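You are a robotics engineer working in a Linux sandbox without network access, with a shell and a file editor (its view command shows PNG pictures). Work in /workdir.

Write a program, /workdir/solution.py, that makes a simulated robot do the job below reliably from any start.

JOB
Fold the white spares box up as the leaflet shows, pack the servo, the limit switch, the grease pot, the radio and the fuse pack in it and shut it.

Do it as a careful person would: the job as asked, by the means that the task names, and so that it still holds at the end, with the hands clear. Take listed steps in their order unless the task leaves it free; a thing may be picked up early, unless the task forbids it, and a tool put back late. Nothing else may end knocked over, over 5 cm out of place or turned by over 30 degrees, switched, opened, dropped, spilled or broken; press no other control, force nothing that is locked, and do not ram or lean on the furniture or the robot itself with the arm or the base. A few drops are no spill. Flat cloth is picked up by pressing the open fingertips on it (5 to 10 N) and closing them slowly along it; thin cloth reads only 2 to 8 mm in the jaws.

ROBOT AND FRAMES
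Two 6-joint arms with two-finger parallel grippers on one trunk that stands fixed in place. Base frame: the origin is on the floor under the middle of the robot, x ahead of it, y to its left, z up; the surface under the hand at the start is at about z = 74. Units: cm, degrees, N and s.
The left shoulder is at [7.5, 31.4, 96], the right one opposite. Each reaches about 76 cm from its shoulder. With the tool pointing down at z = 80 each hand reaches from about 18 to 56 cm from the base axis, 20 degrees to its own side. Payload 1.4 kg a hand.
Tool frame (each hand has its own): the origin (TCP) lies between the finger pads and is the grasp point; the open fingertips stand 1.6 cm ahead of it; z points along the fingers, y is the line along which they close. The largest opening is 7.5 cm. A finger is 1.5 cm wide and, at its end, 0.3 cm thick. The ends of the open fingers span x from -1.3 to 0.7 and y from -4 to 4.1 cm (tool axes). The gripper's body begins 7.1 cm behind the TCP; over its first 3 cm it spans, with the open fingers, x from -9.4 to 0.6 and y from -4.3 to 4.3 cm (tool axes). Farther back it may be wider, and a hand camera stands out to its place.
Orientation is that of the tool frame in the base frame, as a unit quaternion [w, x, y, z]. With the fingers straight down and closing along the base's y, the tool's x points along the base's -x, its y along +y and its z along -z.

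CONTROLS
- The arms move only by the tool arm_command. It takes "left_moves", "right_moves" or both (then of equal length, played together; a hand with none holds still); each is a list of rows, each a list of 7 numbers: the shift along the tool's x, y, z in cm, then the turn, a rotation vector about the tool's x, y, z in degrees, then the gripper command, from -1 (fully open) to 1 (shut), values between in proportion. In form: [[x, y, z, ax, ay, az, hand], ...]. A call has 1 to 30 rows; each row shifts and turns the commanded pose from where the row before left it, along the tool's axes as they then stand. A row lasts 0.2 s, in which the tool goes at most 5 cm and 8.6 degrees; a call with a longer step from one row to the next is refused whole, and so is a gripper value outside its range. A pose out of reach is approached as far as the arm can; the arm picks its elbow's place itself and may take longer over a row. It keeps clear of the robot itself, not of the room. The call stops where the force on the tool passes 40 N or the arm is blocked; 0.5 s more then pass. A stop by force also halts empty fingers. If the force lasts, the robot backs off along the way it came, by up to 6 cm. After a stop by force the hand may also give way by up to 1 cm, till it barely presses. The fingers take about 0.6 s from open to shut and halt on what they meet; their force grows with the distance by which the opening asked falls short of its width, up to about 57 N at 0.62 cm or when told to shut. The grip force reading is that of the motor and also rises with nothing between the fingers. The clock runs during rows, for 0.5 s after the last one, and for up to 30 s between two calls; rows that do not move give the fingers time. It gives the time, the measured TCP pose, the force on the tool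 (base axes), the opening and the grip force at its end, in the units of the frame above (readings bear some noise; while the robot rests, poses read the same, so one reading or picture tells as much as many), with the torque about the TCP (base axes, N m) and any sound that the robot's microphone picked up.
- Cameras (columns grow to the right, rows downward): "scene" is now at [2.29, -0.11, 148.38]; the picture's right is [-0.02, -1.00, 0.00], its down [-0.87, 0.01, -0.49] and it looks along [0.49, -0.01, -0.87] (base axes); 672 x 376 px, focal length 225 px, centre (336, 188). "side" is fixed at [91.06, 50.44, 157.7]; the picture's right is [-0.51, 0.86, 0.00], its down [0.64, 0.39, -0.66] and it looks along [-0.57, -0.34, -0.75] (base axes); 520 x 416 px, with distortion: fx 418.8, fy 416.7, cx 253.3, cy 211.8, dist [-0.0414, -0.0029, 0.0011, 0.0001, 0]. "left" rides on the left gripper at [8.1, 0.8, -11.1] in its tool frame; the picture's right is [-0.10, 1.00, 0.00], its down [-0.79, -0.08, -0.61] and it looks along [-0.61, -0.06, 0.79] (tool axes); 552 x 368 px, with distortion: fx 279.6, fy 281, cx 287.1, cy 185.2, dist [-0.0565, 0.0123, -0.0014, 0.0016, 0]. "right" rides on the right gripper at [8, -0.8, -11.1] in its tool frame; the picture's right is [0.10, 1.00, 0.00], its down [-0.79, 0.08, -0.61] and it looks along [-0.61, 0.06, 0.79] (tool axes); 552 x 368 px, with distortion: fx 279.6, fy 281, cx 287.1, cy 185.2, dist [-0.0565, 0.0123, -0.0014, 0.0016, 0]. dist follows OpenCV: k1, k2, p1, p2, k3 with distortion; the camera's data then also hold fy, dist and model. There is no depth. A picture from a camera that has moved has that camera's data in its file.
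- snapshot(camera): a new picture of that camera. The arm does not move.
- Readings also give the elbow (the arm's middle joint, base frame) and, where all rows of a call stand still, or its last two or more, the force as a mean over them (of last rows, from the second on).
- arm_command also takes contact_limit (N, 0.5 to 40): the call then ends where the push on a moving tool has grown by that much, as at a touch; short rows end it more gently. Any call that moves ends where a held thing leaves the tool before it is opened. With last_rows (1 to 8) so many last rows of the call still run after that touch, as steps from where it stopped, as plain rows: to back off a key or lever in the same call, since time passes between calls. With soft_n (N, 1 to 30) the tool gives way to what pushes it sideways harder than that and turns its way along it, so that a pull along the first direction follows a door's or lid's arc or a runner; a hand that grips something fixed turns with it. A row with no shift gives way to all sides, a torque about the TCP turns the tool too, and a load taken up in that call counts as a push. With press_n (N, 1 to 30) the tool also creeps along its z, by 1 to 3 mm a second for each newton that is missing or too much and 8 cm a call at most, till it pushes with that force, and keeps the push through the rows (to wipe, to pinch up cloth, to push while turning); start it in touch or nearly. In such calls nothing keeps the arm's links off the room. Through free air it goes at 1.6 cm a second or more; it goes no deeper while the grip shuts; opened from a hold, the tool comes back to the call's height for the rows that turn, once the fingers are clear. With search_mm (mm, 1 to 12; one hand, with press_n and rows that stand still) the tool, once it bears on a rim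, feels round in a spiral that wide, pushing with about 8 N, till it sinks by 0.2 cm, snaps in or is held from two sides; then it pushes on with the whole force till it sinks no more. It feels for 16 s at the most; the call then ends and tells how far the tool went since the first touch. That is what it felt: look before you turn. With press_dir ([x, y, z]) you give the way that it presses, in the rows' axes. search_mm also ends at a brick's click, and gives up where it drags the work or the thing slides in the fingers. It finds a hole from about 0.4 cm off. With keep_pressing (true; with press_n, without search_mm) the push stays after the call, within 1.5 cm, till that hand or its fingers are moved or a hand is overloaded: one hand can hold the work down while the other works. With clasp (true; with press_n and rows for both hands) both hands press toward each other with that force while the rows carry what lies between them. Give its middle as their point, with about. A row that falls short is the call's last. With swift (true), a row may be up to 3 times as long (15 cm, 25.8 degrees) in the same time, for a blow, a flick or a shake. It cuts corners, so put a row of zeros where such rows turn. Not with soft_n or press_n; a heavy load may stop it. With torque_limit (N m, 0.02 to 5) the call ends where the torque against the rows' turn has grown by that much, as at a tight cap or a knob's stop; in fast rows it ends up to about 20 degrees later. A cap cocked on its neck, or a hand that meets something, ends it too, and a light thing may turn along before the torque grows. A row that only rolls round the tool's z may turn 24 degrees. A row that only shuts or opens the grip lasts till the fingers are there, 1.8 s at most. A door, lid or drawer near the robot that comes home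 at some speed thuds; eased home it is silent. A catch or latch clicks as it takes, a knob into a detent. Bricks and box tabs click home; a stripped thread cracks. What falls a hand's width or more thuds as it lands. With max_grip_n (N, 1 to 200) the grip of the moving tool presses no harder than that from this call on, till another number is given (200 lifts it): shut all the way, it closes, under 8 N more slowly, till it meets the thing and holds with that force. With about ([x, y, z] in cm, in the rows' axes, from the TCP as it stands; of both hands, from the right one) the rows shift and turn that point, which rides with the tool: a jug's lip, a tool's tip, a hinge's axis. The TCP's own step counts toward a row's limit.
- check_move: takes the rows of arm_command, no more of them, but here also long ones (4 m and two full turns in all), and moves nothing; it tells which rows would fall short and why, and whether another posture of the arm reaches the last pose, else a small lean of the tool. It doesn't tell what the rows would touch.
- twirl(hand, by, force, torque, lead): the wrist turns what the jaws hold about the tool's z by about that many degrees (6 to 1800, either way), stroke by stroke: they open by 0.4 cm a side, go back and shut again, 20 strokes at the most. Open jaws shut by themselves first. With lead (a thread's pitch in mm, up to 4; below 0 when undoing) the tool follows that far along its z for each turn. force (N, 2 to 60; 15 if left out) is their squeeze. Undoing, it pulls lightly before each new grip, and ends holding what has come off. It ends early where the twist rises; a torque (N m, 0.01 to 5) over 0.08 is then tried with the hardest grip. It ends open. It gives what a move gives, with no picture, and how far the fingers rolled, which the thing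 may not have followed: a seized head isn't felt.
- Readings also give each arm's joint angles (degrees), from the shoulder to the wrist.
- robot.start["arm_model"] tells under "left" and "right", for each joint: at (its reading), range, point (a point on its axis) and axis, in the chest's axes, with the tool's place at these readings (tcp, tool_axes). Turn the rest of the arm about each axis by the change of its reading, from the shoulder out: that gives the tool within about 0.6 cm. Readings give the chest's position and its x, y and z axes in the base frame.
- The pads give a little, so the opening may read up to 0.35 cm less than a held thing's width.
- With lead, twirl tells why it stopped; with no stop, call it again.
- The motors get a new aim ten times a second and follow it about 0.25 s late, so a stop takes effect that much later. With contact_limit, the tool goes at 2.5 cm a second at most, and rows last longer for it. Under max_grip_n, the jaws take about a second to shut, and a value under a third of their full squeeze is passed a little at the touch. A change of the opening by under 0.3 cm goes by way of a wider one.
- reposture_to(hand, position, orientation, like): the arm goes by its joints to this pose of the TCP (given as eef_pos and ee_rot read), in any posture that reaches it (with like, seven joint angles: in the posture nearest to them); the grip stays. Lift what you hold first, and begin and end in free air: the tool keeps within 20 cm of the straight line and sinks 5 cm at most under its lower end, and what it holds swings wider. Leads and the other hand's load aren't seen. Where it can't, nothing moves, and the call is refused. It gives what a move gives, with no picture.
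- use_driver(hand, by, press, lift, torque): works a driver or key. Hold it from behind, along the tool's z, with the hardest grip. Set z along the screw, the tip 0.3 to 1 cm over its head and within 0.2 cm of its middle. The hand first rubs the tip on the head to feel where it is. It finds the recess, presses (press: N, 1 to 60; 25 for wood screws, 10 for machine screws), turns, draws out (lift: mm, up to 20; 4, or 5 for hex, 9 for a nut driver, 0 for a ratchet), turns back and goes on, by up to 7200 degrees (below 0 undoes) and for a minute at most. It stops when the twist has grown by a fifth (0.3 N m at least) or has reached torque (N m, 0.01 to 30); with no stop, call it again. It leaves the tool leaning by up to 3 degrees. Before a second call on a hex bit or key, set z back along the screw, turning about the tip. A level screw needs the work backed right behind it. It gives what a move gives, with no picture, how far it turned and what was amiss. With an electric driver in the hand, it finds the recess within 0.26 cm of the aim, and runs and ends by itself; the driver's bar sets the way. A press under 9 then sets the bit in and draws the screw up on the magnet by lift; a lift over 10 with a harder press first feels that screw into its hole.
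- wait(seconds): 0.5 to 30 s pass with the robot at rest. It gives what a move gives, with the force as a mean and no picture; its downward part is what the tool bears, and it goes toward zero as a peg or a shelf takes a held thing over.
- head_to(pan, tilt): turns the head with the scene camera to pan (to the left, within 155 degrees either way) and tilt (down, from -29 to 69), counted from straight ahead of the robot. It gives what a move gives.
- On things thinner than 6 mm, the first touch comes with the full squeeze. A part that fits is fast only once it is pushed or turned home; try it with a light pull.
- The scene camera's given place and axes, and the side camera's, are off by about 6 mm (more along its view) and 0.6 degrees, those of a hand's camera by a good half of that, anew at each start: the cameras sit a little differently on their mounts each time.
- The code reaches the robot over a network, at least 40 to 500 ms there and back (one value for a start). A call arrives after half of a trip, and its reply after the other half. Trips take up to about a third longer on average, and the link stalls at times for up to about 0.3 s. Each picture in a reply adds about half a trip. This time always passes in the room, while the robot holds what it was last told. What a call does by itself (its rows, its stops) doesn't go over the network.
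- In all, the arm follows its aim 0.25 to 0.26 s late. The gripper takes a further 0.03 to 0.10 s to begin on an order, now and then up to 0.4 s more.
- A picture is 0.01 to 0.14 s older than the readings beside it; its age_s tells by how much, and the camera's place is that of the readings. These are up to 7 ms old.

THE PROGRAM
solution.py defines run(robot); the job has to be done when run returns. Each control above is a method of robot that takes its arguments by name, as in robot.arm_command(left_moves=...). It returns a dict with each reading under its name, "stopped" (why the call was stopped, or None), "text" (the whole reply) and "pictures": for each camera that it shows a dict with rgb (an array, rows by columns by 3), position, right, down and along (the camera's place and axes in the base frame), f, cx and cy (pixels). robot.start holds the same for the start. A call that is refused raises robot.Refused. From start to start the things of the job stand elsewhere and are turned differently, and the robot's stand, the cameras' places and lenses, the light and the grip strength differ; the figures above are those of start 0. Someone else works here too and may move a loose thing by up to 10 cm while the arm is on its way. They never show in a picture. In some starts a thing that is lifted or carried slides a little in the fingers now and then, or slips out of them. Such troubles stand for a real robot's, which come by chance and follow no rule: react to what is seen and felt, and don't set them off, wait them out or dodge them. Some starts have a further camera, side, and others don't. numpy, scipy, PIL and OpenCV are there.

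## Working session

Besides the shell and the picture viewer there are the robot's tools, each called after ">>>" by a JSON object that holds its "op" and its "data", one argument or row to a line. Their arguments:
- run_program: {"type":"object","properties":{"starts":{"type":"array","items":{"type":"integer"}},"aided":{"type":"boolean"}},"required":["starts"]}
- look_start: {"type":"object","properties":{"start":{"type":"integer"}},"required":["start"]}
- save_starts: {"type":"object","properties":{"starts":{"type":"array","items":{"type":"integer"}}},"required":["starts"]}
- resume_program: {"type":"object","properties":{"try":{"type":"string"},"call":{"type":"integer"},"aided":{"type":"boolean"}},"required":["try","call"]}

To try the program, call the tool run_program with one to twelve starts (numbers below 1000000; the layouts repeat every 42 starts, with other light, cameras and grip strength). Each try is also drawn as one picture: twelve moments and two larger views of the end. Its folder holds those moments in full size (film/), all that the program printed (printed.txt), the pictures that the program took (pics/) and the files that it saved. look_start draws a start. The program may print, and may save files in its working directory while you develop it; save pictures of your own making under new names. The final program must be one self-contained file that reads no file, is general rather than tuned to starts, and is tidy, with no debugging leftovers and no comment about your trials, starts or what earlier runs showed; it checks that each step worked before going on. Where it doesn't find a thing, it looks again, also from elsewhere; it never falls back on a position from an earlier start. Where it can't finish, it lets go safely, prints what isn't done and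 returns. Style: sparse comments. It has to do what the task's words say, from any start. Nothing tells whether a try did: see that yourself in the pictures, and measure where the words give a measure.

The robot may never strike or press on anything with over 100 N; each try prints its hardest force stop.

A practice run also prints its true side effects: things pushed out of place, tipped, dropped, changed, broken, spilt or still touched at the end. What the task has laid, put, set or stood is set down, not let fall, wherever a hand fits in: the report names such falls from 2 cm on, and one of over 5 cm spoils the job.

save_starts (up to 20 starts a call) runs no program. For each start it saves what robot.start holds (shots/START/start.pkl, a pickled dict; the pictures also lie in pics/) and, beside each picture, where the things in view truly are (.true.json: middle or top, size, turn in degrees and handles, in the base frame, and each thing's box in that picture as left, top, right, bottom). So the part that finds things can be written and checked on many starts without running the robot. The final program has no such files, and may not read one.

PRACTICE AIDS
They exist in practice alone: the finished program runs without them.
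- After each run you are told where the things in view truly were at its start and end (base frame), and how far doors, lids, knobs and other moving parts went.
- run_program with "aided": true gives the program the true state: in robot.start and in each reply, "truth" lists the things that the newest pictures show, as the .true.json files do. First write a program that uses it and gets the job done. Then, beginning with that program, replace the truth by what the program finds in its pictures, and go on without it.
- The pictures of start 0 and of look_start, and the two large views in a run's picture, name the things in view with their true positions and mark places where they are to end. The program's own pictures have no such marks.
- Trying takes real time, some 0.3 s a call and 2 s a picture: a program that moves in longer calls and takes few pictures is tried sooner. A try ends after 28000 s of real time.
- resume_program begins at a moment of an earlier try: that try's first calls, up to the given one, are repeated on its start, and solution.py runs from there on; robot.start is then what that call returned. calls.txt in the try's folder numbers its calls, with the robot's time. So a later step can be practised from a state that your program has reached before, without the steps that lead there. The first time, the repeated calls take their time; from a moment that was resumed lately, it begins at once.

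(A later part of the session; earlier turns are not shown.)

>>> {"op": "resume_program", "data": {
  "try": "070_start13",
  "call": 1085,
  "aided": true
}}

```text
start 13: the program ran to its end; ended at 1944 s after 58 calls; force stops 0; side effects: none; picture: runs/071_start13/film.png
truly, at the start (base frame, cm): white spares box middle [41.7, 1.5, 74.1], turned 18.0 degrees; servo middle [62.0, -21.9, 75.0], turned 0.0 degrees; white spares box inside top [41.7, 1.7, 74.3], turned 18.0 degrees; limit switch middle [46.9, -24.4, 74.9], turned -113.0 degrees; grease pot middle [27.3, -25.6, 75.2], turned -82.0 degrees; radio middle [28.4, 48.6, 75.0], turned -118.0 degrees; fuse pack middle [50.3, 37.4, 75.1], turned 163.0 degrees; white spares box left front ear middle [34.8, -13.0, 74.1], turned to -0.0 degrees (shut 90.0, open 0.0); white spares box wall top middle [46.1, -12.2, 74.1], turned to -0.0 degrees (shut 90.0, open 0.0); white spares box inner wall middle [47.0, -14.8, 74.1], turned to 0.0 degrees (shut 90.0, open 0.0); white spares box front wall middle [45.3, -9.5, 74.1], turned to -0.0 degrees (shut 90.0, open 0.0); white spares box left side middle [31.2, -1.8, 74.1], turned to 0.0 degrees (shut 90.0, open 0.0); line sensor middle [34.0, -36.5, 75.8], turned -90.0 degrees; long spacer middle [45.0, -36.4, 76.3], turned -90.0 degrees; white spares box lid flap middle [31.6, 33.3, 74.1], turned to 0.0 degrees (shut 90.0, open 0.0); white spares box right front ear middle [55.9, -6.3, 74.1], turned to -0.0 degrees (shut 90.0, open 0.0)
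truly, at the end (base frame, cm): battery cell middle [33.5, -48.0, 75.7], turned -90.0 degrees; gear motor middle [33.0, -54.5, 75.9], turned -90.0 degrees; battery cell middle [33.5, -42.5, 75.7], turned -90.0 degrees; line sensor middle [34.0, -36.5, 75.8], turned -90.0 degrees; parts board middle [38.5, -46.5, 75.0], turned -90.0 degrees; rover wheel middle [44.0, -55.5, 77.6], turned -172.0 degrees; long spacer middle [45.0, -49.0, 76.3], turned -90.0 degrees; long spacer middle [45.0, -44.8, 76.3], turned -90.0 degrees; long spacer middle [45.0, -40.6, 76.3], turned -90.0 degrees; long spacer middle [45.0, -36.4, 76.3], turned -90.0 degrees; rover chassis middle [43.5, -71.0, 78.6], turned -90.0 degrees; top deck middle [58.0, -51.0, 76.0], turned -90.0 degrees; deck rest middle [58.0, -51.0, 74.6], turned -90.0 degrees
truly, parts that move: white spares box left front ear turns from 90 (shut) to 0 (open) degrees: -0 at the start, -0 to -0 on the way, -0 at the end; white spares box wall top turns from 90 (shut) to 0 (open) degrees: -0 at the start, -0 to 88.6 on the way, 85.8 at the end; white spares box inner wall turns from 90 (shut) to 0 (open) degrees: 0 at the start, 0 to 107.3 on the way, 93.4 at the end; white spares box front wall turns from 90 (shut) to 0 (open) degrees: -0 at the start, -0 to 89.8 on the way, 89.4 at the end; white spares box left side turns from 90 (shut) to 0 (open) degrees: 0 at the start, 0 to 89.1 on the way, 89.1 at the end; white spares box lid flap turns from 90 (shut) to 0 (open) degrees: 0 at the start, 0 to 103.3 on the way, 86.9 at the end; white spares box right front ear turns from 90 (shut) to 0 (open) degrees: -0 at the start, -0 to -0 on the way, -0 at the end; white spares box right side turns from 90 (shut) to 0 (open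) degrees: 88.9 at the start, 88.7 to 89.1 on the way, 89.1 at the end
```

```bash
cd /workdir; ./lg; tail -48 $(ls -d runs/* | tail -1)/trace.txt; ./show -q '[-12:]'
```

```text
/workdir/runs/071_start13
86,88,93,87,99?
86,88,93,87,99?
86?,88?,93?,87?,99?
1086 travel<hover           87,39,2?,55?,99? |l p-17.9,44.2,22.76 e0.1,0.4,-0.2 w7.49 g0 F2,4,0 |r p-0.1,-11.8,7.91 e-0.1,-0.2,-0.1 w0.00 g41 F-0,-1,3 
1087 go2<tuck_flap          87,39,2?,55?,99? |r p-0.1,-11.8,3.79 e-0.1,-0.3,-0.0 w0.00 g41 F-1,-1,3 
1088 go2<settle             87,39,2?,55?,99? |r p-0.0,-11.6,3.82 e-0.0,-0.1,0.0 w0.00 g41 F-4,-2,3 
1089 go2<tuck_flap          87,39,2?,55,99? |r p-0.3,-9.5,4.05 e-0.3,0.0,0.3 w0.00 g41 F-3,-2,3 
1090 go2<settle             87,39,2?,55,99? |r p-0.1,-9.5,3.87 e-0.1,0.1,0.1 w0.00 g41 F-4,-3,3 
1091 travel<push            87,39?,2,55,99 |l p-0.4,29.3,17.99 e-0.4,0.3,0.0 w0.00 g37 F-1,-1,2 |r p0.1,-9.5,3.79 e0.1,0.1,-0.0 w0.00 g41 F-0,-1,2 
1092 go2<push               87,39?,2,55,99 |l p-0.3,29.2,11.92 e-0.3,0.2,-0.1 w0.00 g37 F-0,0,2 
1093 go2<settle             87,39?,2,55,99 |l p-0.0,29.1,11.77 e-0.0,0.1,-0.2 w0.00 g36 F-2,-1,2 
1094 go2<settle             87,39?,2,55,99 |l p0.0,29.0,11.80 e0.0,0.0,-0.2 w0.00 g37 F-2,-1,-1 
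1095 go2<push               87,39?,2,55,99 |l p0.1,24.2,13.32 e0.1,0.2,-0.3 w0.00 g38 F6,4,-0 
1096 go2<push               87,39?,4,55,99 |l p0.0,20.7,16.05 e0.0,0.1,-0.0 w0.00 g37 F6,4,0 
1097 go2<push               87,39?,6,55,99 |l p0.0,17.0,17.49 e0.0,0.1,0.0 w0.00 g37 F6,3,0 
1098 go2<push               87,39?,7,55,99 |l p-0.1,13.0,18.23 e-0.1,0.0,0.3 w0.00 g37 F6,3,0 
1099 go2<push               87,39?,9,55,99 |l p-0.0,9.8,17.31 e-0.0,0.1,0.3 w0.66 g0 F2,1,1 
1100 go2<push               87,90,12,55,99 |l p-0.1,8.6,13.44 e-0.1,-0.1,0.7 w3.56 g0 F-0,3,5 
1101 go2<push               86,91,22,55?,99 |l p-0.1,9.3,9.29 e-0.1,-0.3,0.8 w6.48 g0 F-1,1,5 |r p0.1,-9.5,3.74 e0.1,0.0,-0.1 w0.00 g41 F-0,-0,2 
1103 go2<push               86,90,31,55?,99 |l p-0.0,8.6,8.37 e-0.0,-0.3,0.7 w6.85 g1 F0,3,4 
1105 go2<push               86,90,40,55?,99 |l p-0.0,7.7,7.79 e-0.0,-0.2,0.7 w6.84 g0 F-0,2,4 
1107 go2<push               86,90,52,54,99? |l p-0.0,6.8,6.89 e-0.0,-0.2,0.7 w6.85 g0 F-1,2,5 
1109 go2<push               86,90,58,54,99? |l p-0.0,6.4,6.29 e-0.0,-0.2,0.7 w6.84 g0 F0,2,3 
1111 go2<settle             86,90,62,54,99? |l p0.0,6.4,5.73 e0.0,-0.2,0.1 w6.88 g0 F-2,1,4 
1112 go2<tuck_flap          86,90,63,54,99? |l p0.0,6.4,5.68 e0.0,-0.2,0.1 w6.88 g1 F-1,2,4 |r p0.5,-12.2,10.70 e0.5,0.1,-0.4 w0.00 g41 F-0,0,-3 
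1114 go2<settle             86,90,63,54,99 |r p0.3,-12.3,11.23 e0.3,0.1,0.1 w0.00 g41 F5,3,-2 
1115 go2<settle             86,90,63,54,99 |r p-0.2,-12.4,11.20 e-0.2,-0.1,0.1 w0.00 g41 F5,1,-2 
1116 go2<tuck_flap          86,90,64,96,99? |l p0.0,6.4,5.64 e0.0,-0.1,0.0 w6.86 g1 F-2,1,4 |r p-0.9,-7.7,9.08 e-0.9,-0.3,0.1 w0.00 g41 F-3,-4,3 
1118 go2<settle             86,89,66,103,99? |l p0.1,6.5,5.58 e0.1,-0.1,-0.0 w6.86 g0 F-1,1,5 |r p-0.0,-7.4,8.81 e-0.0,-0.0,-0.1 w0.00 g41 F-6,-3,2 
1119 tuck_flap<<module>     86,87,80,101,99? |l p0.2,6.2,4.93 e0.2,-0.2,-0.1 w6.69 g0 F0,3,1 |r p0.2,-7.9,5.50 e0.2,-0.1,-0.2 w0.00 g40 F0,-1,3 
1120 go2<settle             86,87,80,100,99? |r p0.1,-7.9,5.51 e0.1,-0.0,-0.2 w0.00 g40 F5,1,-3 
1121 go2<tuck_flap          86,87,86,99,99? |l p0.3,6.1,4.61 e0.3,-0.2,-0.0 w6.56 g1 F-6,4,5 |r p0.1,-7.9,5.47 e0.1,-0.1,-0.2 w0.00 g40 F3,-0,-4 
1123 go2<tuck_flap          86,87,87,91,99? |r p-0.3,-6.6,9.03 e-0.3,-0.1,0.0 w0.00 g41 F-3,-3,2 
1125 go2<settle             86,87,87,91,99? |r p0.2,-6.3,9.09 e0.2,0.2,0.1 w0.00 g41 F-4,-2,2 
1126 go2<settle             86,87,87,91,99? 
1127 go2<settle             86,87,87,91,99? |r p0.3,-6.4,9.12 e0.3,0.2,0.1 w0.00 g41 F3,2,-0 
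1128 go2<tuck_flap          86,87,91,88,99? |l p0.3,6.2,4.54 e0.3,-0.1,-0.1 w6.52 g0 F-3,2,2 |r p0.1,-6.3,5.41 e0.1,0.2,0.2 w0.00 g40 F-2,-2,4 
1130 go2<press              86,88,92,87,99? |r p0.3,-6.5,5.00 e0.3,0.0,-0.2 w0.00 g40 F-1,-0,3 
1132 go2<tuck_flap          86,88,93,87,99 |l p0.6,7.8,10.20 e0.6,-0.0,-0.4 w6.52 g0 F1,-1,-4 |r p0.4,-6.6,4.91 e0.4,-0.1,-0.3 w0.00 g41 F-2,-1,2 
1134 tuck_flap<<module>     86,88,93,87,99 |l p0.4,7.9,10.28 e0.4,0.1,-0.3 w6.52 g0 F2,-1,-2 |r p0.4,-6.6,4.86 e0.4,-0.1,-0.3 w0.00 g41 F-0,0,2 
1135 lift_off<<module>      86,88,93,87,99? |r p0.7,-6.1,11.44 e0.7,0.4,-0.2 w0.00 g41 F0,-1,-4 
1138 <module><_run_code     86,88,93,87,99? |l p0.4,7.9,10.38 e0.4,0.1,-0.2 w6.52 g0 F1,-0,-1 |r p0.6,-6.2,11.52 e0.6,0.3,-0.2 w0.00 g41 F2,0,-3 
1140 travel<park            86?,88?,93?,87?,99? |l p-17.7,44.3,22.55 e0.2,0.5,-0.4 w7.50 g0 F0,-1,-2 |r p2.1,-50.2,23.08 e0.4,0.0,0.1 w7.50 g0 F-2,1,-1 
1141 <module><_run_code     86?,88?,93?,87?,99? |l p-17.7,44.3,22.61 e0.2,0.5,-0.4 w7.50 g0 F2,1,-0 |r p2.1,-50.2,23.09 e0.4,-0.0,0.1 w7.50 g0 F0,1,-1 
/workdir/runs/071_start13
```

View /workdir/v/a.png

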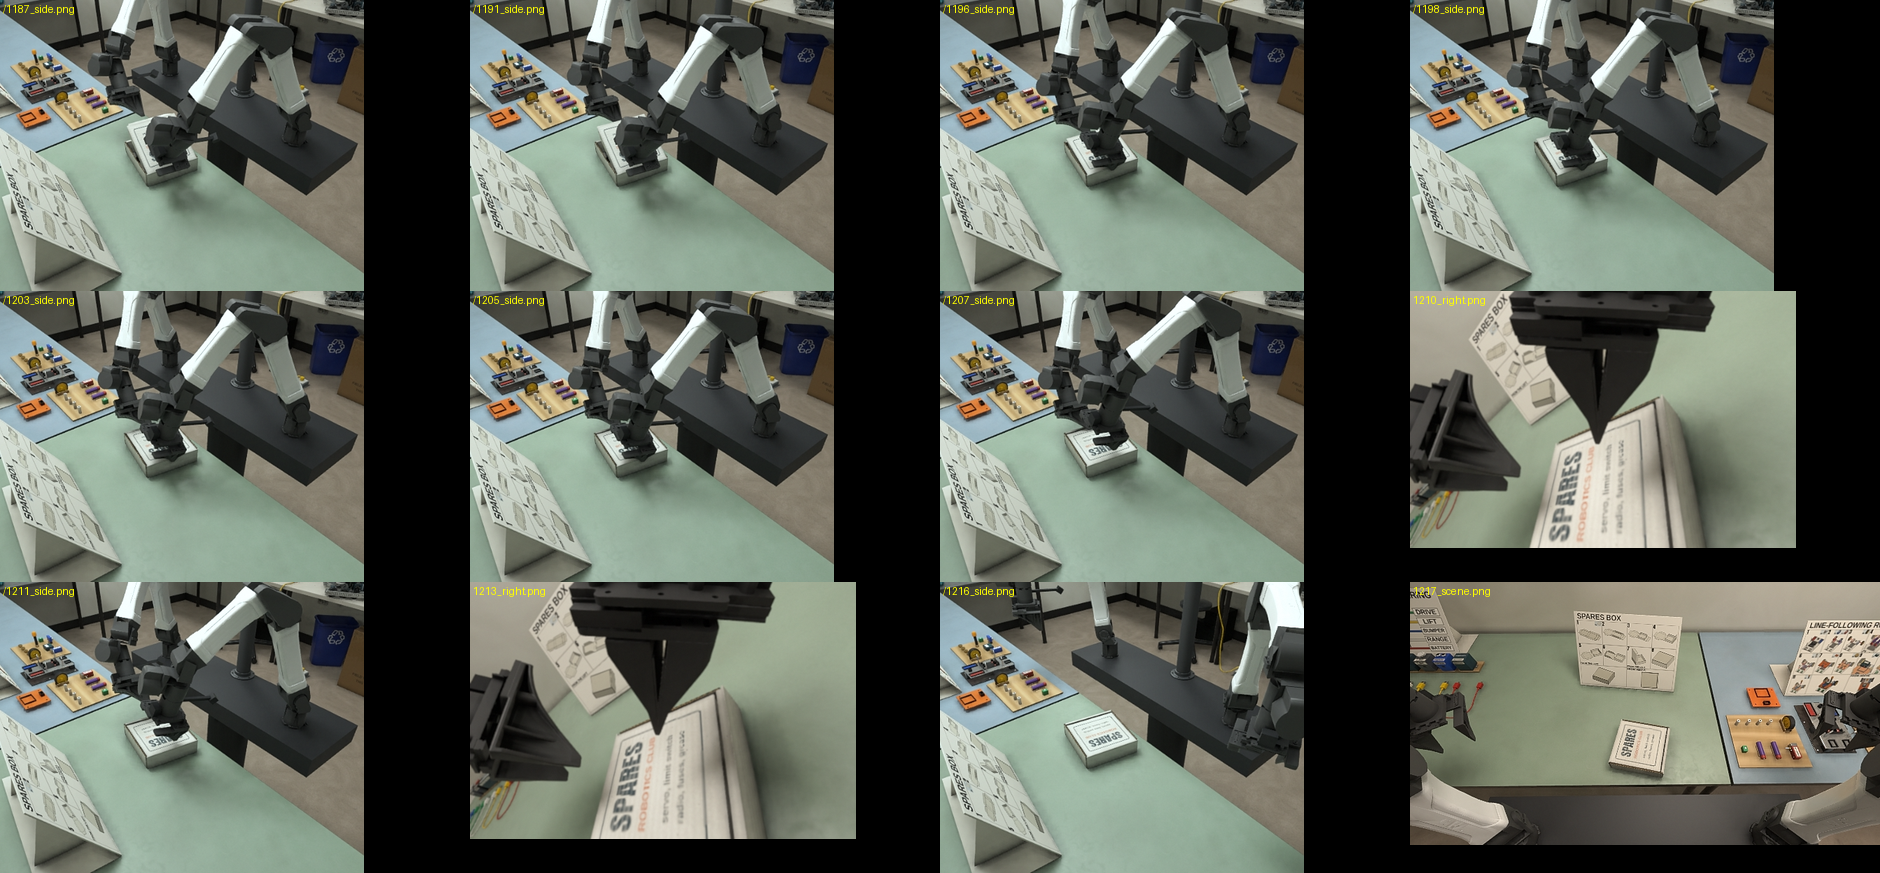

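```bash
cd /workdir; for f in 19 20 29 30 34 35; do echo "--- e$f"; cat exp/e$f.py; done; cat src/track.py src/scene.py
```

```text
--- e19
@guarded
def run(robot):
    j=restore(Folder,robot,'runs/036_start13/ck_bent.pkl',175); L,R=j.arms
    sync(j)
    for n in ('side+','side-'): j.watch=(n,'front ear'+n[-1],'back ear'+n[-1]); j.raise_flap(n,146,76)
    save(j,'walls')
    todo=['back ear-','back ear+','front ear-','front ear+']
    while todo:
        ways={n:[w for w in ear_ways(n,j.angles,140) if w.clearance(j.angles)>0.7] for n in todo}
        n=next((n for n in todo if j.best(ways[n])),todo[0]); todo.remove(n)
        j.watch=(n,'side'+n[-1]); j.fold_ear(n,140,4,[ways[m] for m in todo])
    save(j,'ears')
    j.park(); snap(j,'scene','side')
--- e20
@guarded
def run(robot):
    j=restore(Folder,robot,'runs/039_start13/ck_ears.pkl',295); L,R=j.arms
    sync(j)
    j.watch=('top','inner')
    W=j.front_arm(); Hd=j.other(W)
    for k in range(3):
        if j.angles['roll']<11:
            ws=[w for w in prising_ways('roll',j.angles) if w.pitch>=10]
            for w in ws: w.touches=w.touches+['front ear+','front ear-']; w.cost+=abs(w.H[0,3])
            way=j.choose(ws,later=[lifting_ways(W,j.angles),holding_ways(Hd),tucking_ways(W)])
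            print(way.pitch,way.side,way.H[:2,3]); j.watch=('top','inner','front ear-','front ear+')
            j.prise(way,4.89,(46,),inner=-1.25)
            j.look(way.arm,changed={'roll':(0,50)})
    if j.angles['roll']<11: return
    save(j,'prised')
    lift,hold,tuck=j.choose(lifting_ways(W,j.angles),holding_ways(Hd),tucking_ways(W))
    j.hold_down(hold)
    j.watch=('front','top','inner','front ear-','front ear+','side-','side+')
    j.lift_front(lift)
    save(j,'lifted')
    if j.robot.T['front']<30: return
    j.tuck_roll(tuck)
    j.release(Hd)
    j.look(W,changed={'front':(0,110),'roll':(0,190),'side+':(60,100),'side-':(60,100)})
    save(j,'front')
    j.park(); snap(j,'scene','side')
--- e29
@guarded
def run(robot):
    print(time.ctime())
    j=Folder(Spy(robot)); j.survey(); report(j,'survey'); print('edge',j.edge); cheat(j); save(j,'survey')
    for n in ('side+','side-'):
        j.watch=(n,); j.frame=hinge_frame(n); j.raise_flap(n,142,75)
    save(j,'walls'); print(time.ctime())
--- e30
@guarded
def run(robot):
    j=restore(Folder,robot,'runs/053_start13/ck_front.pkl',518); L,R=j.arms
    for a in j.arms: a.update(j.robot.last); a.busy=False
    j.angles.update({'front': 90, 'roll': 180, 'side+': 89, 'side-': 89, 'front ear+': 90, 'front ear-': 90})
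    j.look(slide=2.5); print(j.robot.T['front'],j.robot.T['top'],time.ctime())
    if j.robot.T['top']<70: return
    for n in ['wing+','wing-','flap']:
        j.watch=(n,'lid','back'); j.frame=hinge_frame(n)
        try: j.raise_flap(n,160,86)
        except Trouble as e: print(e)
        save(j,n)
    j.park(); j.look(); snap(j,'side'); save(j,'flaps'); print(time.ctime())
--- e34
@guarded
def run(robot):
    j=restore(Packer,robot,'runs/060_start13/ck_hoisted.pkl',783); L,R=j.arms; j.packed={}; j.loose={}
    for a in j.arms: a.update(j.robot.last)
    j.let_go(R,3.0); R.busy=False; j.watch=('back',)
    j.park(); j.look()
    for n in PARTS: j.loose[n]=j.spot(n)
    j.claim_space()
    for n in PARTS:
        j.pack(n); print('packed',n,j.packed[n][:2,3])
    j.park(); j.look(); save(j,'packed'); snap(j,'side')
--- e35
def steady(j,way):
    j.approach(way.arm,j.B@way.poses[0],3,3.0); j.jaws(way.arm,0,rest=4,max_grip_n=20); way.arm.busy=True
def ok(j,ws): return j.best([w for w in ws if w.clearance(j.angles)>0.7])
@guarded
def run(robot):
    j=restore(Packer,robot,'runs/064_start13/ck_packed.pkl',907); L,R=j.arms
    for a in j.arms: a.update(j.robot.last)
    j.watch=('back','lid','flap','wing+','wing-','back ear+','back ear-'); j.frame=np.eye(4)
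    j.height=lambda: 13.0
    for n,most in (('wing+',172),('wing-',172),('flap',180)):
        for k in range(2):
            j.angles.update(back=0.0,lid=0.0)
            way=j.choose(sweeping_ways(n,j.angles))
            j.sweep(way,most)
            j.go(way.arm,shift(0,0,4)@way.arm.goal)
            j.look(way.arm,changed={'back':(0,20)}); j.look(way.arm,changed={n:(60,125)})
            if j.robot.T[n]>(99 if n=='flap' else 93): break
    del j.height
    j.park(); j.look(changed={'back':(0,20)}); snap(j,'side')
    save(j,'overbent')


class View:
    """A picture, prepared for laying the box's outline on it. doubt is that of its pose, in degrees and cm."""

    def __init__(self, picture, doubt):
        self.picture, self.doubt = picture, doubt
        rgb = picture.rgb.astype(np.float32)
        grey = 0.5 * rgb.min(2) + 0.5 * rgb.mean(2)
        self.grey = cv2.GaussianBlur(grey, (0, 0), 0.7) / max(np.percentile(grey, 98), 60)
        dark = cv2.morphologyEx((self.grey < 0.36).astype(np.uint8), cv2.MORPH_OPEN, np.ones((9, 9)))
        self.covered = cv2.dilate(dark, np.ones((5, 5))).astype(np.float32)
        for ball in picture.balls:
            depth = apply(inv(picture.T), ball[:3])[2]
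            if depth > 12:
                centre = np.clip(picture.project(ball[:3]), -2000, 2000).astype(int)
                cv2.circle(self.covered, tuple(map(int, centre)), int(picture.K[0, 0] * ball[3] / depth), 1.0, -1)

    def features(self, C, angles, among=None):
        return Features(self, C, angles, among)


class Features:
    """The rim points that should show from the camera pose C (box frame), and how they lie in the picture."""

    def __init__(self, view, C, angles, among):
        self.view, picture = view, view.picture
        poses = panel_poses(angles)
        eye = C[:3, 3]
        height = np.einsum('ni,ni->n', eye - poses[:, :3, 3], poses[:, :3, 2]) - CARD / 2
        face = np.sign(height)
        T = poses[RIM_PANEL]
        sight = eye - np.einsum('nij,nj->ni', T[:, :3, :3], RIM_PLACE) - T[:, :3, 3]
        far = np.linalg.norm(sight, axis=1)
        out = np.einsum('nij,nj->ni', T[:, :3, :3], RIM_OUT)
        grazed = np.abs(height[RIM_PANEL]) < 0.1 * far
        shaded = face[RIM_PANEL] * T[:, 2, 2] < 0.6
        flute = (grazed | shaded) & (RIM_BEYOND < 0) & ((out * sight).sum(1) > 0.4 * far)
        place = RIM_PLACE + np.outer(face[RIM_PANEL] * ~flute, (0, 0, CARD / 2))
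        X = np.einsum('nij,nj->ni', T[:, :3, :3], place) + T[:, :3, 3]
        fold = np.einsum('ni,ni->n', T[:, :3, 2], poses[RIM_BEYOND][:, :3, 2])
        edge = (RIM_BEYOND < 0) | (face[RIM_PANEL] != face[RIM_BEYOND]) & (fold < 0.8)
        line = ~edge & (fold > 0.97) & (RIM_BEYOND > RIM_PANEL) & (face[RIM_PANEL] > 0)
        keep = ((edge | line) & ~grazed | flute) & (apply(inv(C), X)[:, 2] > 0.45 * far)
        if among is not None:
            keep &= np.isin(RIM_PANEL, [NAMES.index(n) for n in among])
        uv = picture.project(X, C)
        h, w = view.grey.shape
        k = np.flatnonzero(keep & (uv > 3).all(1) & (uv < (w - 4, h - 4)).all(1))
        k = k[~hidden(X[k], RIM_PANEL[k], eye, poses)]
        self.panel, self.place, self.X, self.uv, self.line = RIM_PANEL[k], place[k], X[k], uv[k], line[k]
        self.flute, self.shaded, self.scale = flute[k], shaded[k], picture.K[0, 0] / far[k]
        t = picture.project(self.X + 0.05 * np.cross(out[k], T[k, :3, 2]), C) - self.uv
        n = np.c_[-t[:, 1], t[:, 0]] / (np.linalg.norm(t, axis=1)[:, None] + 1e-9)
        self.normal = n * np.where(((picture.project(self.X + 0.05 * out[k], C) - self.uv) * n).sum(1) < 0, -1, 1)[:, None]

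    def response(self, offsets):
        """How much each point looks like its edge or crease, at offsets along the normal; nan where covered."""
        if len(self.uv) == 0:
            return np.zeros((0, len(offsets)))

        def sample(image, Q, outside):
            return cv2.remap(image, Q.astype(np.float32), None, cv2.INTER_LINEAR, borderValue=outside)

        Q = self.uv[:, None] + offsets[None, :, None] * self.normal[:, None]
        step = np.select([self.line, self.flute], [np.clip(0.35 * self.scale, 1.5, 6), 0.14 * self.scale + 1.2], 1.3)
        inner, middle, outer = (sample(self.view.grey, Q + s * (self.normal * step[:, None])[:, None], np.nan) for s in (-1, 0, 1))
        e = np.select([self.line[:, None], self.flute[:, None], self.shaded[:, None]],
                      [3 * (np.minimum(inner, outer) - middle), 0.8 * (inner + outer - 2 * middle), np.abs(inner - outer)],
                      inner - outer)
        bright = np.where((self.flute | self.shaded)[:, None], np.maximum(inner, outer), inner) > 0.42
        return np.where(sample(self.view.covered, Q, 1.0) > 0, np.nan, np.where(bright, e, 0))

    def evidence(self, slack=2.0):
        e = self.response(np.linspace(-slack, slack, 5))
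        return float((np.clip(e[~np.isnan(e).any(1)].max(1) / 0.12, 0, 1) - 0.35).sum()) if len(e) else 0.0

    def match(self, reach):
        """Keeps the points that have an edge within reach pixels, and notes where it is."""
        offsets = np.arange(-reach, reach + 0.1, 0.5)
        e = self.response(offsets)
        seen = ~np.isnan(e[:, len(offsets) // 2])
        self.expected = np.bincount(self.panel[seen & ~self.line], minlength=len(NAMES))
        e = np.nan_to_num(e)
        j = (np.minimum(e, 0.4) * (1 - 0.5 * np.abs(offsets) / reach)).argmax(1)
        for _ in range(3):
            j = np.clip(j, 1, len(offsets) - 2)
            around = np.take_along_axis(e, j[:, None] + np.arange(-1, 2), 1)
            middle, j = j, j + around.argmax(1) - 1
        bend = np.minimum(around[:, 0] + around[:, 2] - 2 * around[:, 1], -1e-6)
        offset = offsets[middle] + 0.5 * np.clip((around[:, 0] - around[:, 2]) / (2 * bend), -1, 1)
        ok = seen & (around[:, 1] > 0.05) & (j == middle)
        self.goal = (self.uv + offset[:, None] * self.normal)[ok]
        self.weight = (np.clip(around[:, 1] / 0.2, 0.3, 1) * np.where(self.line, 0.5, 1))[ok]
        self.panel, self.place, self.normal, self.line = self.panel[ok], self.place[ok], self.normal[ok], self.line[ok]
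        return self

    def misses(self, C, poses):
        T = poses[self.panel]
        X = np.einsum('nij,nj->ni', T[:, :3, :3], self.place) + T[:, :3, 3]
        return ((self.view.picture.project(X, C) - self.goal) * self.normal).sum(1)


class Fit:
    """The box laid on some views: its pose B, its hinge angles, and how well they agree.

    doubts gives, for the hinges that may change, by how many degrees; slide the same in cm for the box.
    """

    def __init__(self, views, B, angles, doubts=None, slide=2.0, reaches=(8, 5, 3, 3), among=None):
        self.views, free = views, list(doubts or {})
        sigma = np.r_[0.3, 0.3, 3 * slide, slide, slide, 0.05, [doubts[n] for n in free],
                      np.repeat([d for v in views for d in v.doubt], 3)]

        def state(x):
            cameras = [v.picture.T @ nudge(e) for v, e in zip(views, x[6 + len(free):].reshape(-1, 6))]
            return B @ nudge(x), {**angles, **{n: angles[n] + d for n, d in zip(free, x[6:])}}, cameras

        def misses(x):
            B1, angles1, cameras = state(x)
            poses = panel_poses(angles1)
            return np.concatenate([f.misses(inv(B1) @ C, poses) for f, C in zip(found, cameras)] + [2 * x / sigma])

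        x = np.zeros(len(sigma))
        for reach in reaches:
            B1, angles1, cameras = state(x)
            found = [v.features(inv(B1) @ C, angles1, among).match(reach) for v, C in zip(views, cameras)]
            weight = np.concatenate([f.weight for f in found])
            n = len(weight)
            r = r0 = misses(x)
            J = np.array([(misses(x + 0.01 * d) - r0) / 0.01 for d in np.eye(len(x))]).T
            for width in np.geomspace(reach, max(0.25 * reach, 0.8), 5):
                w = np.r_[weight / (1 + (r[:n] / width) ** 2) ** 2, np.ones(len(x))]
                H = J.T @ (J * w[:, None])
                step = -np.linalg.solve(H, J.T @ (w * r0))
                r = r0 + J @ step
            x = x + step
        self.B, self.angles, self.cameras = state(x)
        self.covariance = 4 * np.linalg.inv(H)
        self.spread = dict(zip(free, np.sqrt(np.diag(self.covariance))[6:]))
        good = (np.abs(r[:n]) < 1.3) & ~np.concatenate([f.line for f in found])
        self.good = np.bincount(np.concatenate([f.panel for f in found])[good], minlength=len(NAMES))
        self.expected = sum(f.expected for f in found)
        self.merit = self.good.sum() - 0.35 * self.expected.sum()

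    def share(self, names=NAMES, least=30):
        k = [NAMES.index(n) for n in names]
        return self.good[k].sum() / max(self.expected[k].sum(), least)

    def worth(self, changed):
        """The merit, with what the moved panels leave unexplained counted more heavily."""
        k = [NAMES.index(n) for n in NAMES if any(n in family(name) for name in changed)]
        return self.merit - 0.6 * (self.expected - self.good)[k].sum()


def best_offsets(views, B, angles, moves, steps, among=None, count=3):
    """Tries every sum of three small moves of the box, each times its steps; returns the best poses."""
    grid = np.stack(np.meshgrid(*steps, indexing='ij'), -1)
    total = np.zeros(grid.shape[:3])
    for view in views:
        f = view.features(inv(B) @ view.picture.T, angles, among)
        if len(f.uv) < 8:
            continue
        J = np.array([((view.picture.project(apply(m(0.1) @ B, f.X)) - f.uv) * f.normal).sum(1) / 0.1 for m in moves])
        reach = int(min(np.abs(J).T.dot([np.abs(s).max() for s in steps]).max(), 120)) + 2
        e = np.nan_to_num(f.response(np.arange(-reach, reach + 1.0)))
        e = ndimage.maximum_filter1d(np.clip(e / 0.2, 0, 1), 5, axis=1) * np.where(f.line, 0.3, 1)[:, None]
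        for i, layer in enumerate(grid):
            at = np.clip(np.rint(layer @ J).astype(int) + reach, 0, 2 * reach)
            total[i] += e[np.arange(len(e)), at].sum(-1)
    peaks = sorted(map(tuple, np.argwhere(total == ndimage.maximum_filter(total, 5))), key=lambda p: -total[p])
    return [moves[0](grid[p][0]) @ moves[1](grid[p][1]) @ moves[2](grid[p][2]) @ B for p in peaks[:count]]


def slid_poses(views, B, angles, cm, degrees, among):
    moves = [lambda d: shift(d, 0, 0), lambda d: shift(0, d, 0), lambda d: turn_about(B[:3, 3], (0, 0, d))]
    steps = np.linspace(-cm, cm, 21)
    return best_offsets(views, B, angles, moves, [steps, steps, np.linspace(-degrees, degrees, 15)], among)


def likely_angles(views, B, angles, ranges, count=4):
    """The sets of angles that the views bear out best, within the ranges of a hinge or of two in a row."""
    among = family(next(iter(ranges)))
    steps = [np.arange(low, high + 1, 2.0 if len(ranges) == 1 else 5.0) for low, high in ranges.values()]
    tried = [{**angles, **dict(zip(ranges, values))} for values in itertools.product(*steps)]
    merit = [sum(v.features(inv(B) @ v.picture.T, a, among).evidence(1 + len(ranges)) for v in views) for a in tried]
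    merit = ndimage.gaussian_filter(np.reshape(merit, [len(s) for s in steps]), 0.7 / len(ranges))
    peaks = np.flatnonzero(merit == ndimage.maximum_filter(merit, 3))
    return [tried[i] for i in peaks[np.argsort(-merit.ravel()[peaks])][:count]]


XS, YS = np.arange(5, 90, 0.5), np.arange(-70, 80, 0.5)


def blank_mask(B, xs, ys, angles=None):
    """The box's footprint on a grid."""
    mask = np.zeros((len(xs), len(ys)), np.uint8)
    for name, T in zip(NAMES, panel_poses(angles or {})):
        P = apply(B @ T, [(*p, 0) for p in PANELS[name][3]])
        corners = np.c_[(P[:, 1] - ys[0]) / (ys[1] - ys[0]), (P[:, 0] - xs[0]) / (xs[1] - xs[0])]
        cv2.fillPoly(mask, [np.rint(8 * corners).astype(np.int32)], 1, shift=3)
    return mask


def blank_guesses(picture, count=4):
    """The likeliest poses of the flat blank in a picture of the whole table."""
    image, seen = picture.from_above(XS, YS, TABLE + CARD)
    pale = image.min(2)
    white = np.percentile(pale[30:110, 80:220], 92)
    signs = np.where(seen & (pale > 0.33 * white), np.clip((pale / white - 0.8) * 8, -1, 1), 0).astype(np.float32)
    span = np.arange(-40, 40.1, 0.5)
    signs = np.pad(signs, len(span) // 2)
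    found = []
    for yaw in range(-180, 180, 4):
        inside = blank_mask(planar(0, 0, yaw), span, span)
        border = cv2.dilate(inside, np.ones((11, 11))) - inside
        core = cv2.erode(inside, np.ones((11, 11)))
        kernel = (inside - 0.7 * core - border).astype(np.float32)
        merit = cv2.matchTemplate(signs, kernel, cv2.TM_CCORR)
        i, j = np.unravel_index(merit.argmax(), merit.shape)
        found.append((merit[i, j], XS[i], YS[j], yaw))
    guesses = []
    for _, x, y, yaw in sorted(found, reverse=True):
        B = planar(x, y, yaw, TABLE)
        if all(apart(B, other)[0] > 4 or apart(B, other)[1] > 10 for other in guesses):
            guesses.append(B)
    return guesses[:count]


def table_edge(picture, B):
    """How far ahead of the robot the table begins."""
    image, seen = picture.from_above(XS, YS, TABLE)
    blank = blank_mask(B, XS, YS)
    ring = cv2.dilate(blank, np.ones((17, 17))) > cv2.dilate(blank, np.ones((7, 7)))
    colour = np.median(image[ring & seen & (XS > B[0, 3] - 5)[:, None]], axis=0)
    level = image.sum(2) / colour.sum()
    tint = np.abs(image / (image.sum(2, keepdims=True) + 1) - colour / colour.sum()).max(2)
    table = (tint < 0.025) & (level > 0.65) & (level < 1.25)
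    usable = seen & (cv2.dilate(blank, np.ones((5, 5))) == 0) & (np.abs(YS - B[1, 3]) < 35)
    share = (table & usable).sum(1) / np.maximum(usable.sum(1), 1)
    rise = [share[i:i + 6].mean() - share[i - 6:i].mean() if 6 <= i and XS[i] < B[0, 3] else -1 for i in range(len(XS))]
    return float(XS[np.argmax(rise)])
```

```bash
cd /workdir; cat src/parts.py src/calib.py; sed -n 1,20p src/base.py; cat b; cat runs/064_start13/log.txt | tail -4
```

```text
PARTS = {  # the body's length, width and height; its label; its length and width with all that sticks out
    'servo': ((4.0, 3.6, 2.0), (3.3, 2.1), (5.4, 4.6)),
    'limit switch': ((4.2, 2.6, 1.8), (3.0, 1.4), (4.2, 4.4)),
    'grease pot': ((4.2, 4.2, 2.4), (2.8, 1.9), (4.2, 4.2)),
    'radio': ((4.8, 3.4, 2.0), (3.5, 2.2), (8.4, 3.4)),
    'fuse pack': ((5.4, 3.6, 2.2), (3.6, 2.3), (5.4, 3.6))}


def outline(name):
    """Points round a part, in its own frame."""
    turns = np.arange(0, 360, 7.5)
    P = np.c_[cos(turns), sin(turns), 0 * turns]
    return (P if name == 'grease pot' else P / np.abs(P).max(1)[:, None]) * (*PARTS[name][2], 0) / 2


def gap_to(parts, P):
    """How far each set of points stays from the parts that lie at these poses."""
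    gap = np.full(P.shape[:-2], 9.0)
    for name, T in parts.items():
        Q = np.abs(apply(inv(T), P))
        across = np.hypot(Q[..., 0], Q[..., 1]) - 2.1 if name == 'grease pot' else (Q[..., :2] - vec(*PARTS[name][2]) / 2).max(-1)
        gap = np.minimum(gap, np.maximum(across, Q[..., 2] - PARTS[name][0][2]).min(-1))
    return gap


def ramp(x, zero, one):
    return np.clip((x - zero) / (one - zero), 0, 1).astype(np.float32)


def table_colour(picture):
    rgb = picture.rgb[::4, ::4].reshape(-1, 3) + 8.0
    green = np.log(rgb[:, 1] ** 2 / rgb[:, 0] / rgb[:, 2])
    usable = (rgb[:, 1] > 80) & (green < 0.55)
    return np.median(rgb[usable & (green >= np.percentile(green[usable], 95) - 0.07)], axis=0)


def evidence(name, image, table, step):
    """For each point of an image, how much it has of the part's colour, of a label's white and of the table."""
    tone = np.log((image + 8) / table).astype(np.float32)
    n = int(1 / step)
    around = ndimage.percentile_filter(tone.max(-1)[::n, ::n], 60, size=11).clip(-0.6, 0.1)
    tone -= cv2.resize(around, image.shape[1::-1])[..., None]
    red, blue, level = tone[..., 0] - tone[..., 1], tone[..., 2] - tone[..., 1], tone.max(-1)
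    colour = {'radio': ramp(blue, 0.25, 0.5) * ramp(red, 0.35, 0.2),
              'fuse pack': ramp(blue, -0.1, -0.45) * ramp(red, -0.05, 0.08) * ramp(red, 0.7, 0.5),
              'servo': ramp(level, -0.05, -0.5) * ramp(np.hypot(red - 0.1, blue - 0.15), 0.4, 0.25),
              'limit switch': ramp(red, 0.2, 0.5) * ramp(blue, -0.4, -0.2),
              'grease pot': ramp(red, -0.03, -0.3) * ramp(blue, 0.25, 0.1)}[name]
    white = ramp(tone.min(-1), -0.25, 0.1) * ramp(np.hypot(red - 0.1, blue - 0.1), 0.45, 0.25)
    if name == 'servo':
        white *= ramp(red, 0.01, 0.05) * ramp(red + blue, 0.05, 0.12)
    return colour, white, ramp(np.hypot(red, blue), 0.15, 0.09) * ramp(level, -0.55, -0.35)


def part_zones(name, yaw, step):
    """Weights for the means over a part's label, the rim of its top, a band round it and the ground farther off."""
    (length, width, _), label, _ = PARTS[name]
    x, y = np.mgrid[-int(5.5 / step):int(5.5 / step) + 1, -int(5.5 / step):int(5.5 / step) + 1] * step
    u, v = np.abs(x * cos(yaw) + y * sin(yaw)), np.abs(y * cos(yaw) - x * sin(yaw))
    off_label = np.maximum(u - label[0] / 2, v - label[1] / 2)
    off_body = np.hypot(u, v) - length / 2 if length == width else np.maximum(u - length / 2, v - width / 2)
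    on_label, on_body = ramp(off_label, step / 2, -step / 2), ramp(off_body, step / 2, -step / 2)
    zones = on_label, on_body - on_label, ramp(off_body, 1, 0.8) - on_body, ramp(off_body, 1.6, 1.8) * ramp(off_body, 3, 2.8)
    return [zone / zone.sum() for zone in zones]


def sight_part(picture, name, around, reach, step, apart_from=()):
    """How much the likeliest thing within reach of a point looks like the part, and its pose."""
    xs, ys = (c + np.arange(-reach - 4, reach + 4, step) for c in around[:2])
    image, seen = picture.from_above(xs, ys, around[2] + PARTS[name][0][2])
    colour, white, ground = (e * seen for e in evidence(name, image, table_colour(picture), step))
    allowed = np.hypot(xs[:, None] - around[0], ys - around[1]) < reach
    for x, y in apart_from:
        allowed &= np.hypot(xs[:, None] - x, ys - y) > 4
    if reach > 20:
        allowed = allowed * ramp(cv2.filter2D(ground, -1, part_zones(name, 0, step)[3]), 0, 0.5)
    found = []
    for yaw in np.arange(0, 180, 50 * step if reach > 20 else 4):
        label, rim, band, _ = part_zones(name, yaw, step)
        own, pale = cv2.filter2D(colour, -1, rim - (label + band) / 2), cv2.filter2D(white, -1, label - rim)
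        merit = allowed * (own + np.minimum(pale, own) - 2 * np.maximum(0.25 - pale, 0) * (name == 'servo'))
        i, j = np.unravel_index(merit.argmax(), merit.shape)
        found.append((float(merit[i, j]), xs[i], ys[j], yaw))
    merit, x, y, yaw = max(found)
    return merit, planar(x, y, yaw, around[2])


def survey_poses(arm, B, count):
    """Hand poses over the flat blank whose joint angles differ as much as they can."""
    rng = np.random.default_rng(0)
    poses = []
    for _ in range(1500):
        tip = apply(B, rng.uniform((-9, -14, 4), (9, 26, 9)))
        poses.append(hand_pose(np.eye(4), tip, arm.side, rng.uniform(-22, 22), rng.uniform(-12, 22), rng.uniform(-75, 75)))
    poses = np.array(poses)
    gaze = apply(inv(B), poses[:, :3, 3] + poses[:, :3, :3] @ vec(-2, 0, 5))
    fine = (arm.room(poses) > 7) & (np.abs(gaze[:, 0]) < 8) & (np.abs(gaze[:, 1] - 7) < 19)
    poses = poses[fine & (arm.side * poses[:, 1, 3] > -12)]
    if len(poses) < count:
        raise Trouble('the blank is out of reach')
    q = arm.chain.inverse(poses)[0] * vec(1.5, 1, 1, 1, 1.5, 0.5)
    chosen = [int(q[:, 5].argmin())]
    while len(chosen) < count:
        chosen.append(int(np.linalg.norm(q[:, None] - q[chosen], axis=2).min(1).argmax()))
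    return [poses[i] for i in sorted(chosen, key=lambda i: q[i, 5])]


def sight_blank(picture, B):
    """Where a camera stands in the flat blank's frame, and the covariance of that; None if the blank doesn't show."""
    view = View(picture, (5, 2))
    eye = picture.T[:3, 3]
    moves = [lambda d, axis=axis: turn_about(eye, axis * d) for axis in picture.T[:3, :3].T]
    steps = np.arange(-9, 9.1, 0.5)
    fits = [Fit([view], guess, {}, slide=0.01, reaches=(14, 9, 6, 4, 3))
            for guess in best_offsets([view], B, {}, moves, [steps, steps, steps[2:-2:2]])]
    fit = max(fits, key=lambda f: f.merit)
    return (inv(fit.B) @ fit.cameras[0], fit.covariance[6:, 6:]) if fit.share(least=60) > 0.55 else None


def tip_corners(width):
    return np.array([(0.5, s * (width / 2 + 0.13), TIP[2]) for s in (-1, 1)])


def sight_tips(pictures, mount, width):
    """The pixels of the open fingertips, from pictures with a changing background; None if they don't stand out."""
    grey = np.percentile([p.rgb.mean(2) for p in pictures], 80, axis=0).astype(np.float32)
    found = []
    for corner in tip_corners(width):
        uv = pictures[0].project(corner, mount)
        ahead = unit(uv - pictures[0].project(corner - vec(-0.25, 0, 1), mount))
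        origin = np.rint(uv).astype(int) - 24
        patch = grey[origin[1]:origin[1] + 48, origin[0]:origin[0] + 48]
        patch = cv2.resize(patch, None, fx=4, fy=4, interpolation=cv2.INTER_CUBIC)
        dark, light = np.percentile(patch, (2, 70))
        if light < 1.8 * dark:
            return None
        labels = ndimage.label(patch < (dark + light) / 2)[0]
        P = np.argwhere(labels == 1 + np.bincount(labels.ravel())[1:].argmax())[:, ::-1]
        along = P @ ahead
        end = P[along > along.max() - 8].mean(0)
        found.append(origin + (end + ahead * (along.max() - end @ ahead) + 0.5) / 4 - 0.5)
    return np.array(found)


def calibrate(arms, sightings, tips, B):
    """Finds each arm's joint offsets and camera mount from its sightings of the blank; returns the blank's pose."""
    sigma = np.r_[3, 3, 3, np.tile([1.0, 1.0, 1.0, 2.0, 2.0, 2.5, 0.4, 0.4, 0.4, 0.35, 0.35, 0.35], 2)]
    floor = np.diag([0.2, 0.2, 0.2, 0.08, 0.08, 0.08]) ** 2
    scales = [np.linalg.inv(np.linalg.cholesky(s[-1] + floor)) for s in sightings]

    def misses(x):
        found = []
        for (arm, q, given, C, _), scale in zip(sightings, scales):
            own = x[3:].reshape(2, 12)[arms.index(arm)]
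            D = inv(B @ planar(*x[:3]) @ C) @ arm.correction(q, own[:6]) @ given @ nudge(own[6:])
            found.append(scale @ np.r_[unrot(D[:3, :3]), D[:3, 3]])
        for arm, picture, mount, width, pixels in tips:
            own = x[3:].reshape(2, 12)[arms.index(arm)]
            found.append((picture.project(tip_corners(width), mount @ nudge(own[6:])) - pixels).ravel() / 0.7)
        return np.r_[np.concatenate(found), x / sigma]

    x = least_squares(misses, np.zeros(len(sigma)), loss='soft_l1', f_scale=2, max_nfev=12).x
    for arm, own in zip(arms, x[3:].reshape(2, 12)):
        arm.offsets, arm.mount_error = own[:6], nudge(own[6:])
        arm.goal = arm.correction(arm.q, arm.offsets) @ arm.goal
    return B @ planar(*x[:3])
"""Folds the white spares box from its flat blank, packs five parts in it and shuts it."""
import functools
import itertools
import re

import cv2
import numpy as np
from scipy import ndimage
from scipy.optimize import least_squares
from scipy.spatial.transform import Rotation

HANDS = ('left', 'right')
TABLE = 74.0
DOWN = np.diag([-1.0, 1.0, -1.0])


class Trouble(Exception):
    """A step that could not be done."""


#!/bin/bash
cd /workdir; out=""; for f in "$@"; do out="$out $f"; done; cat $out > solution.py; python3 -m py_compile solution.py
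[904] close left fuse pack merit 1.35 (34.4,7.0,72) exp (34.4,7.1,70) true [35.3, 6.9, 75.4] yaw 70.0 tilt 0 box(-4.0,5.1)
packed fuse pack [-4.87  4.92]
[907 229r] look   B=(37.1,0.8,-20.0) true(38.0,0.6,-21) front=89/90? roll=179/179? back=14/16? flap=90/90? side+=91/90? front ear+=90/90? back ear+=83/82? wing+=87/86? side-=88/89? front ear-=90/90? back ear-=93/92? wing-=85/86? share 0.88
checkpoint packed call 907
```

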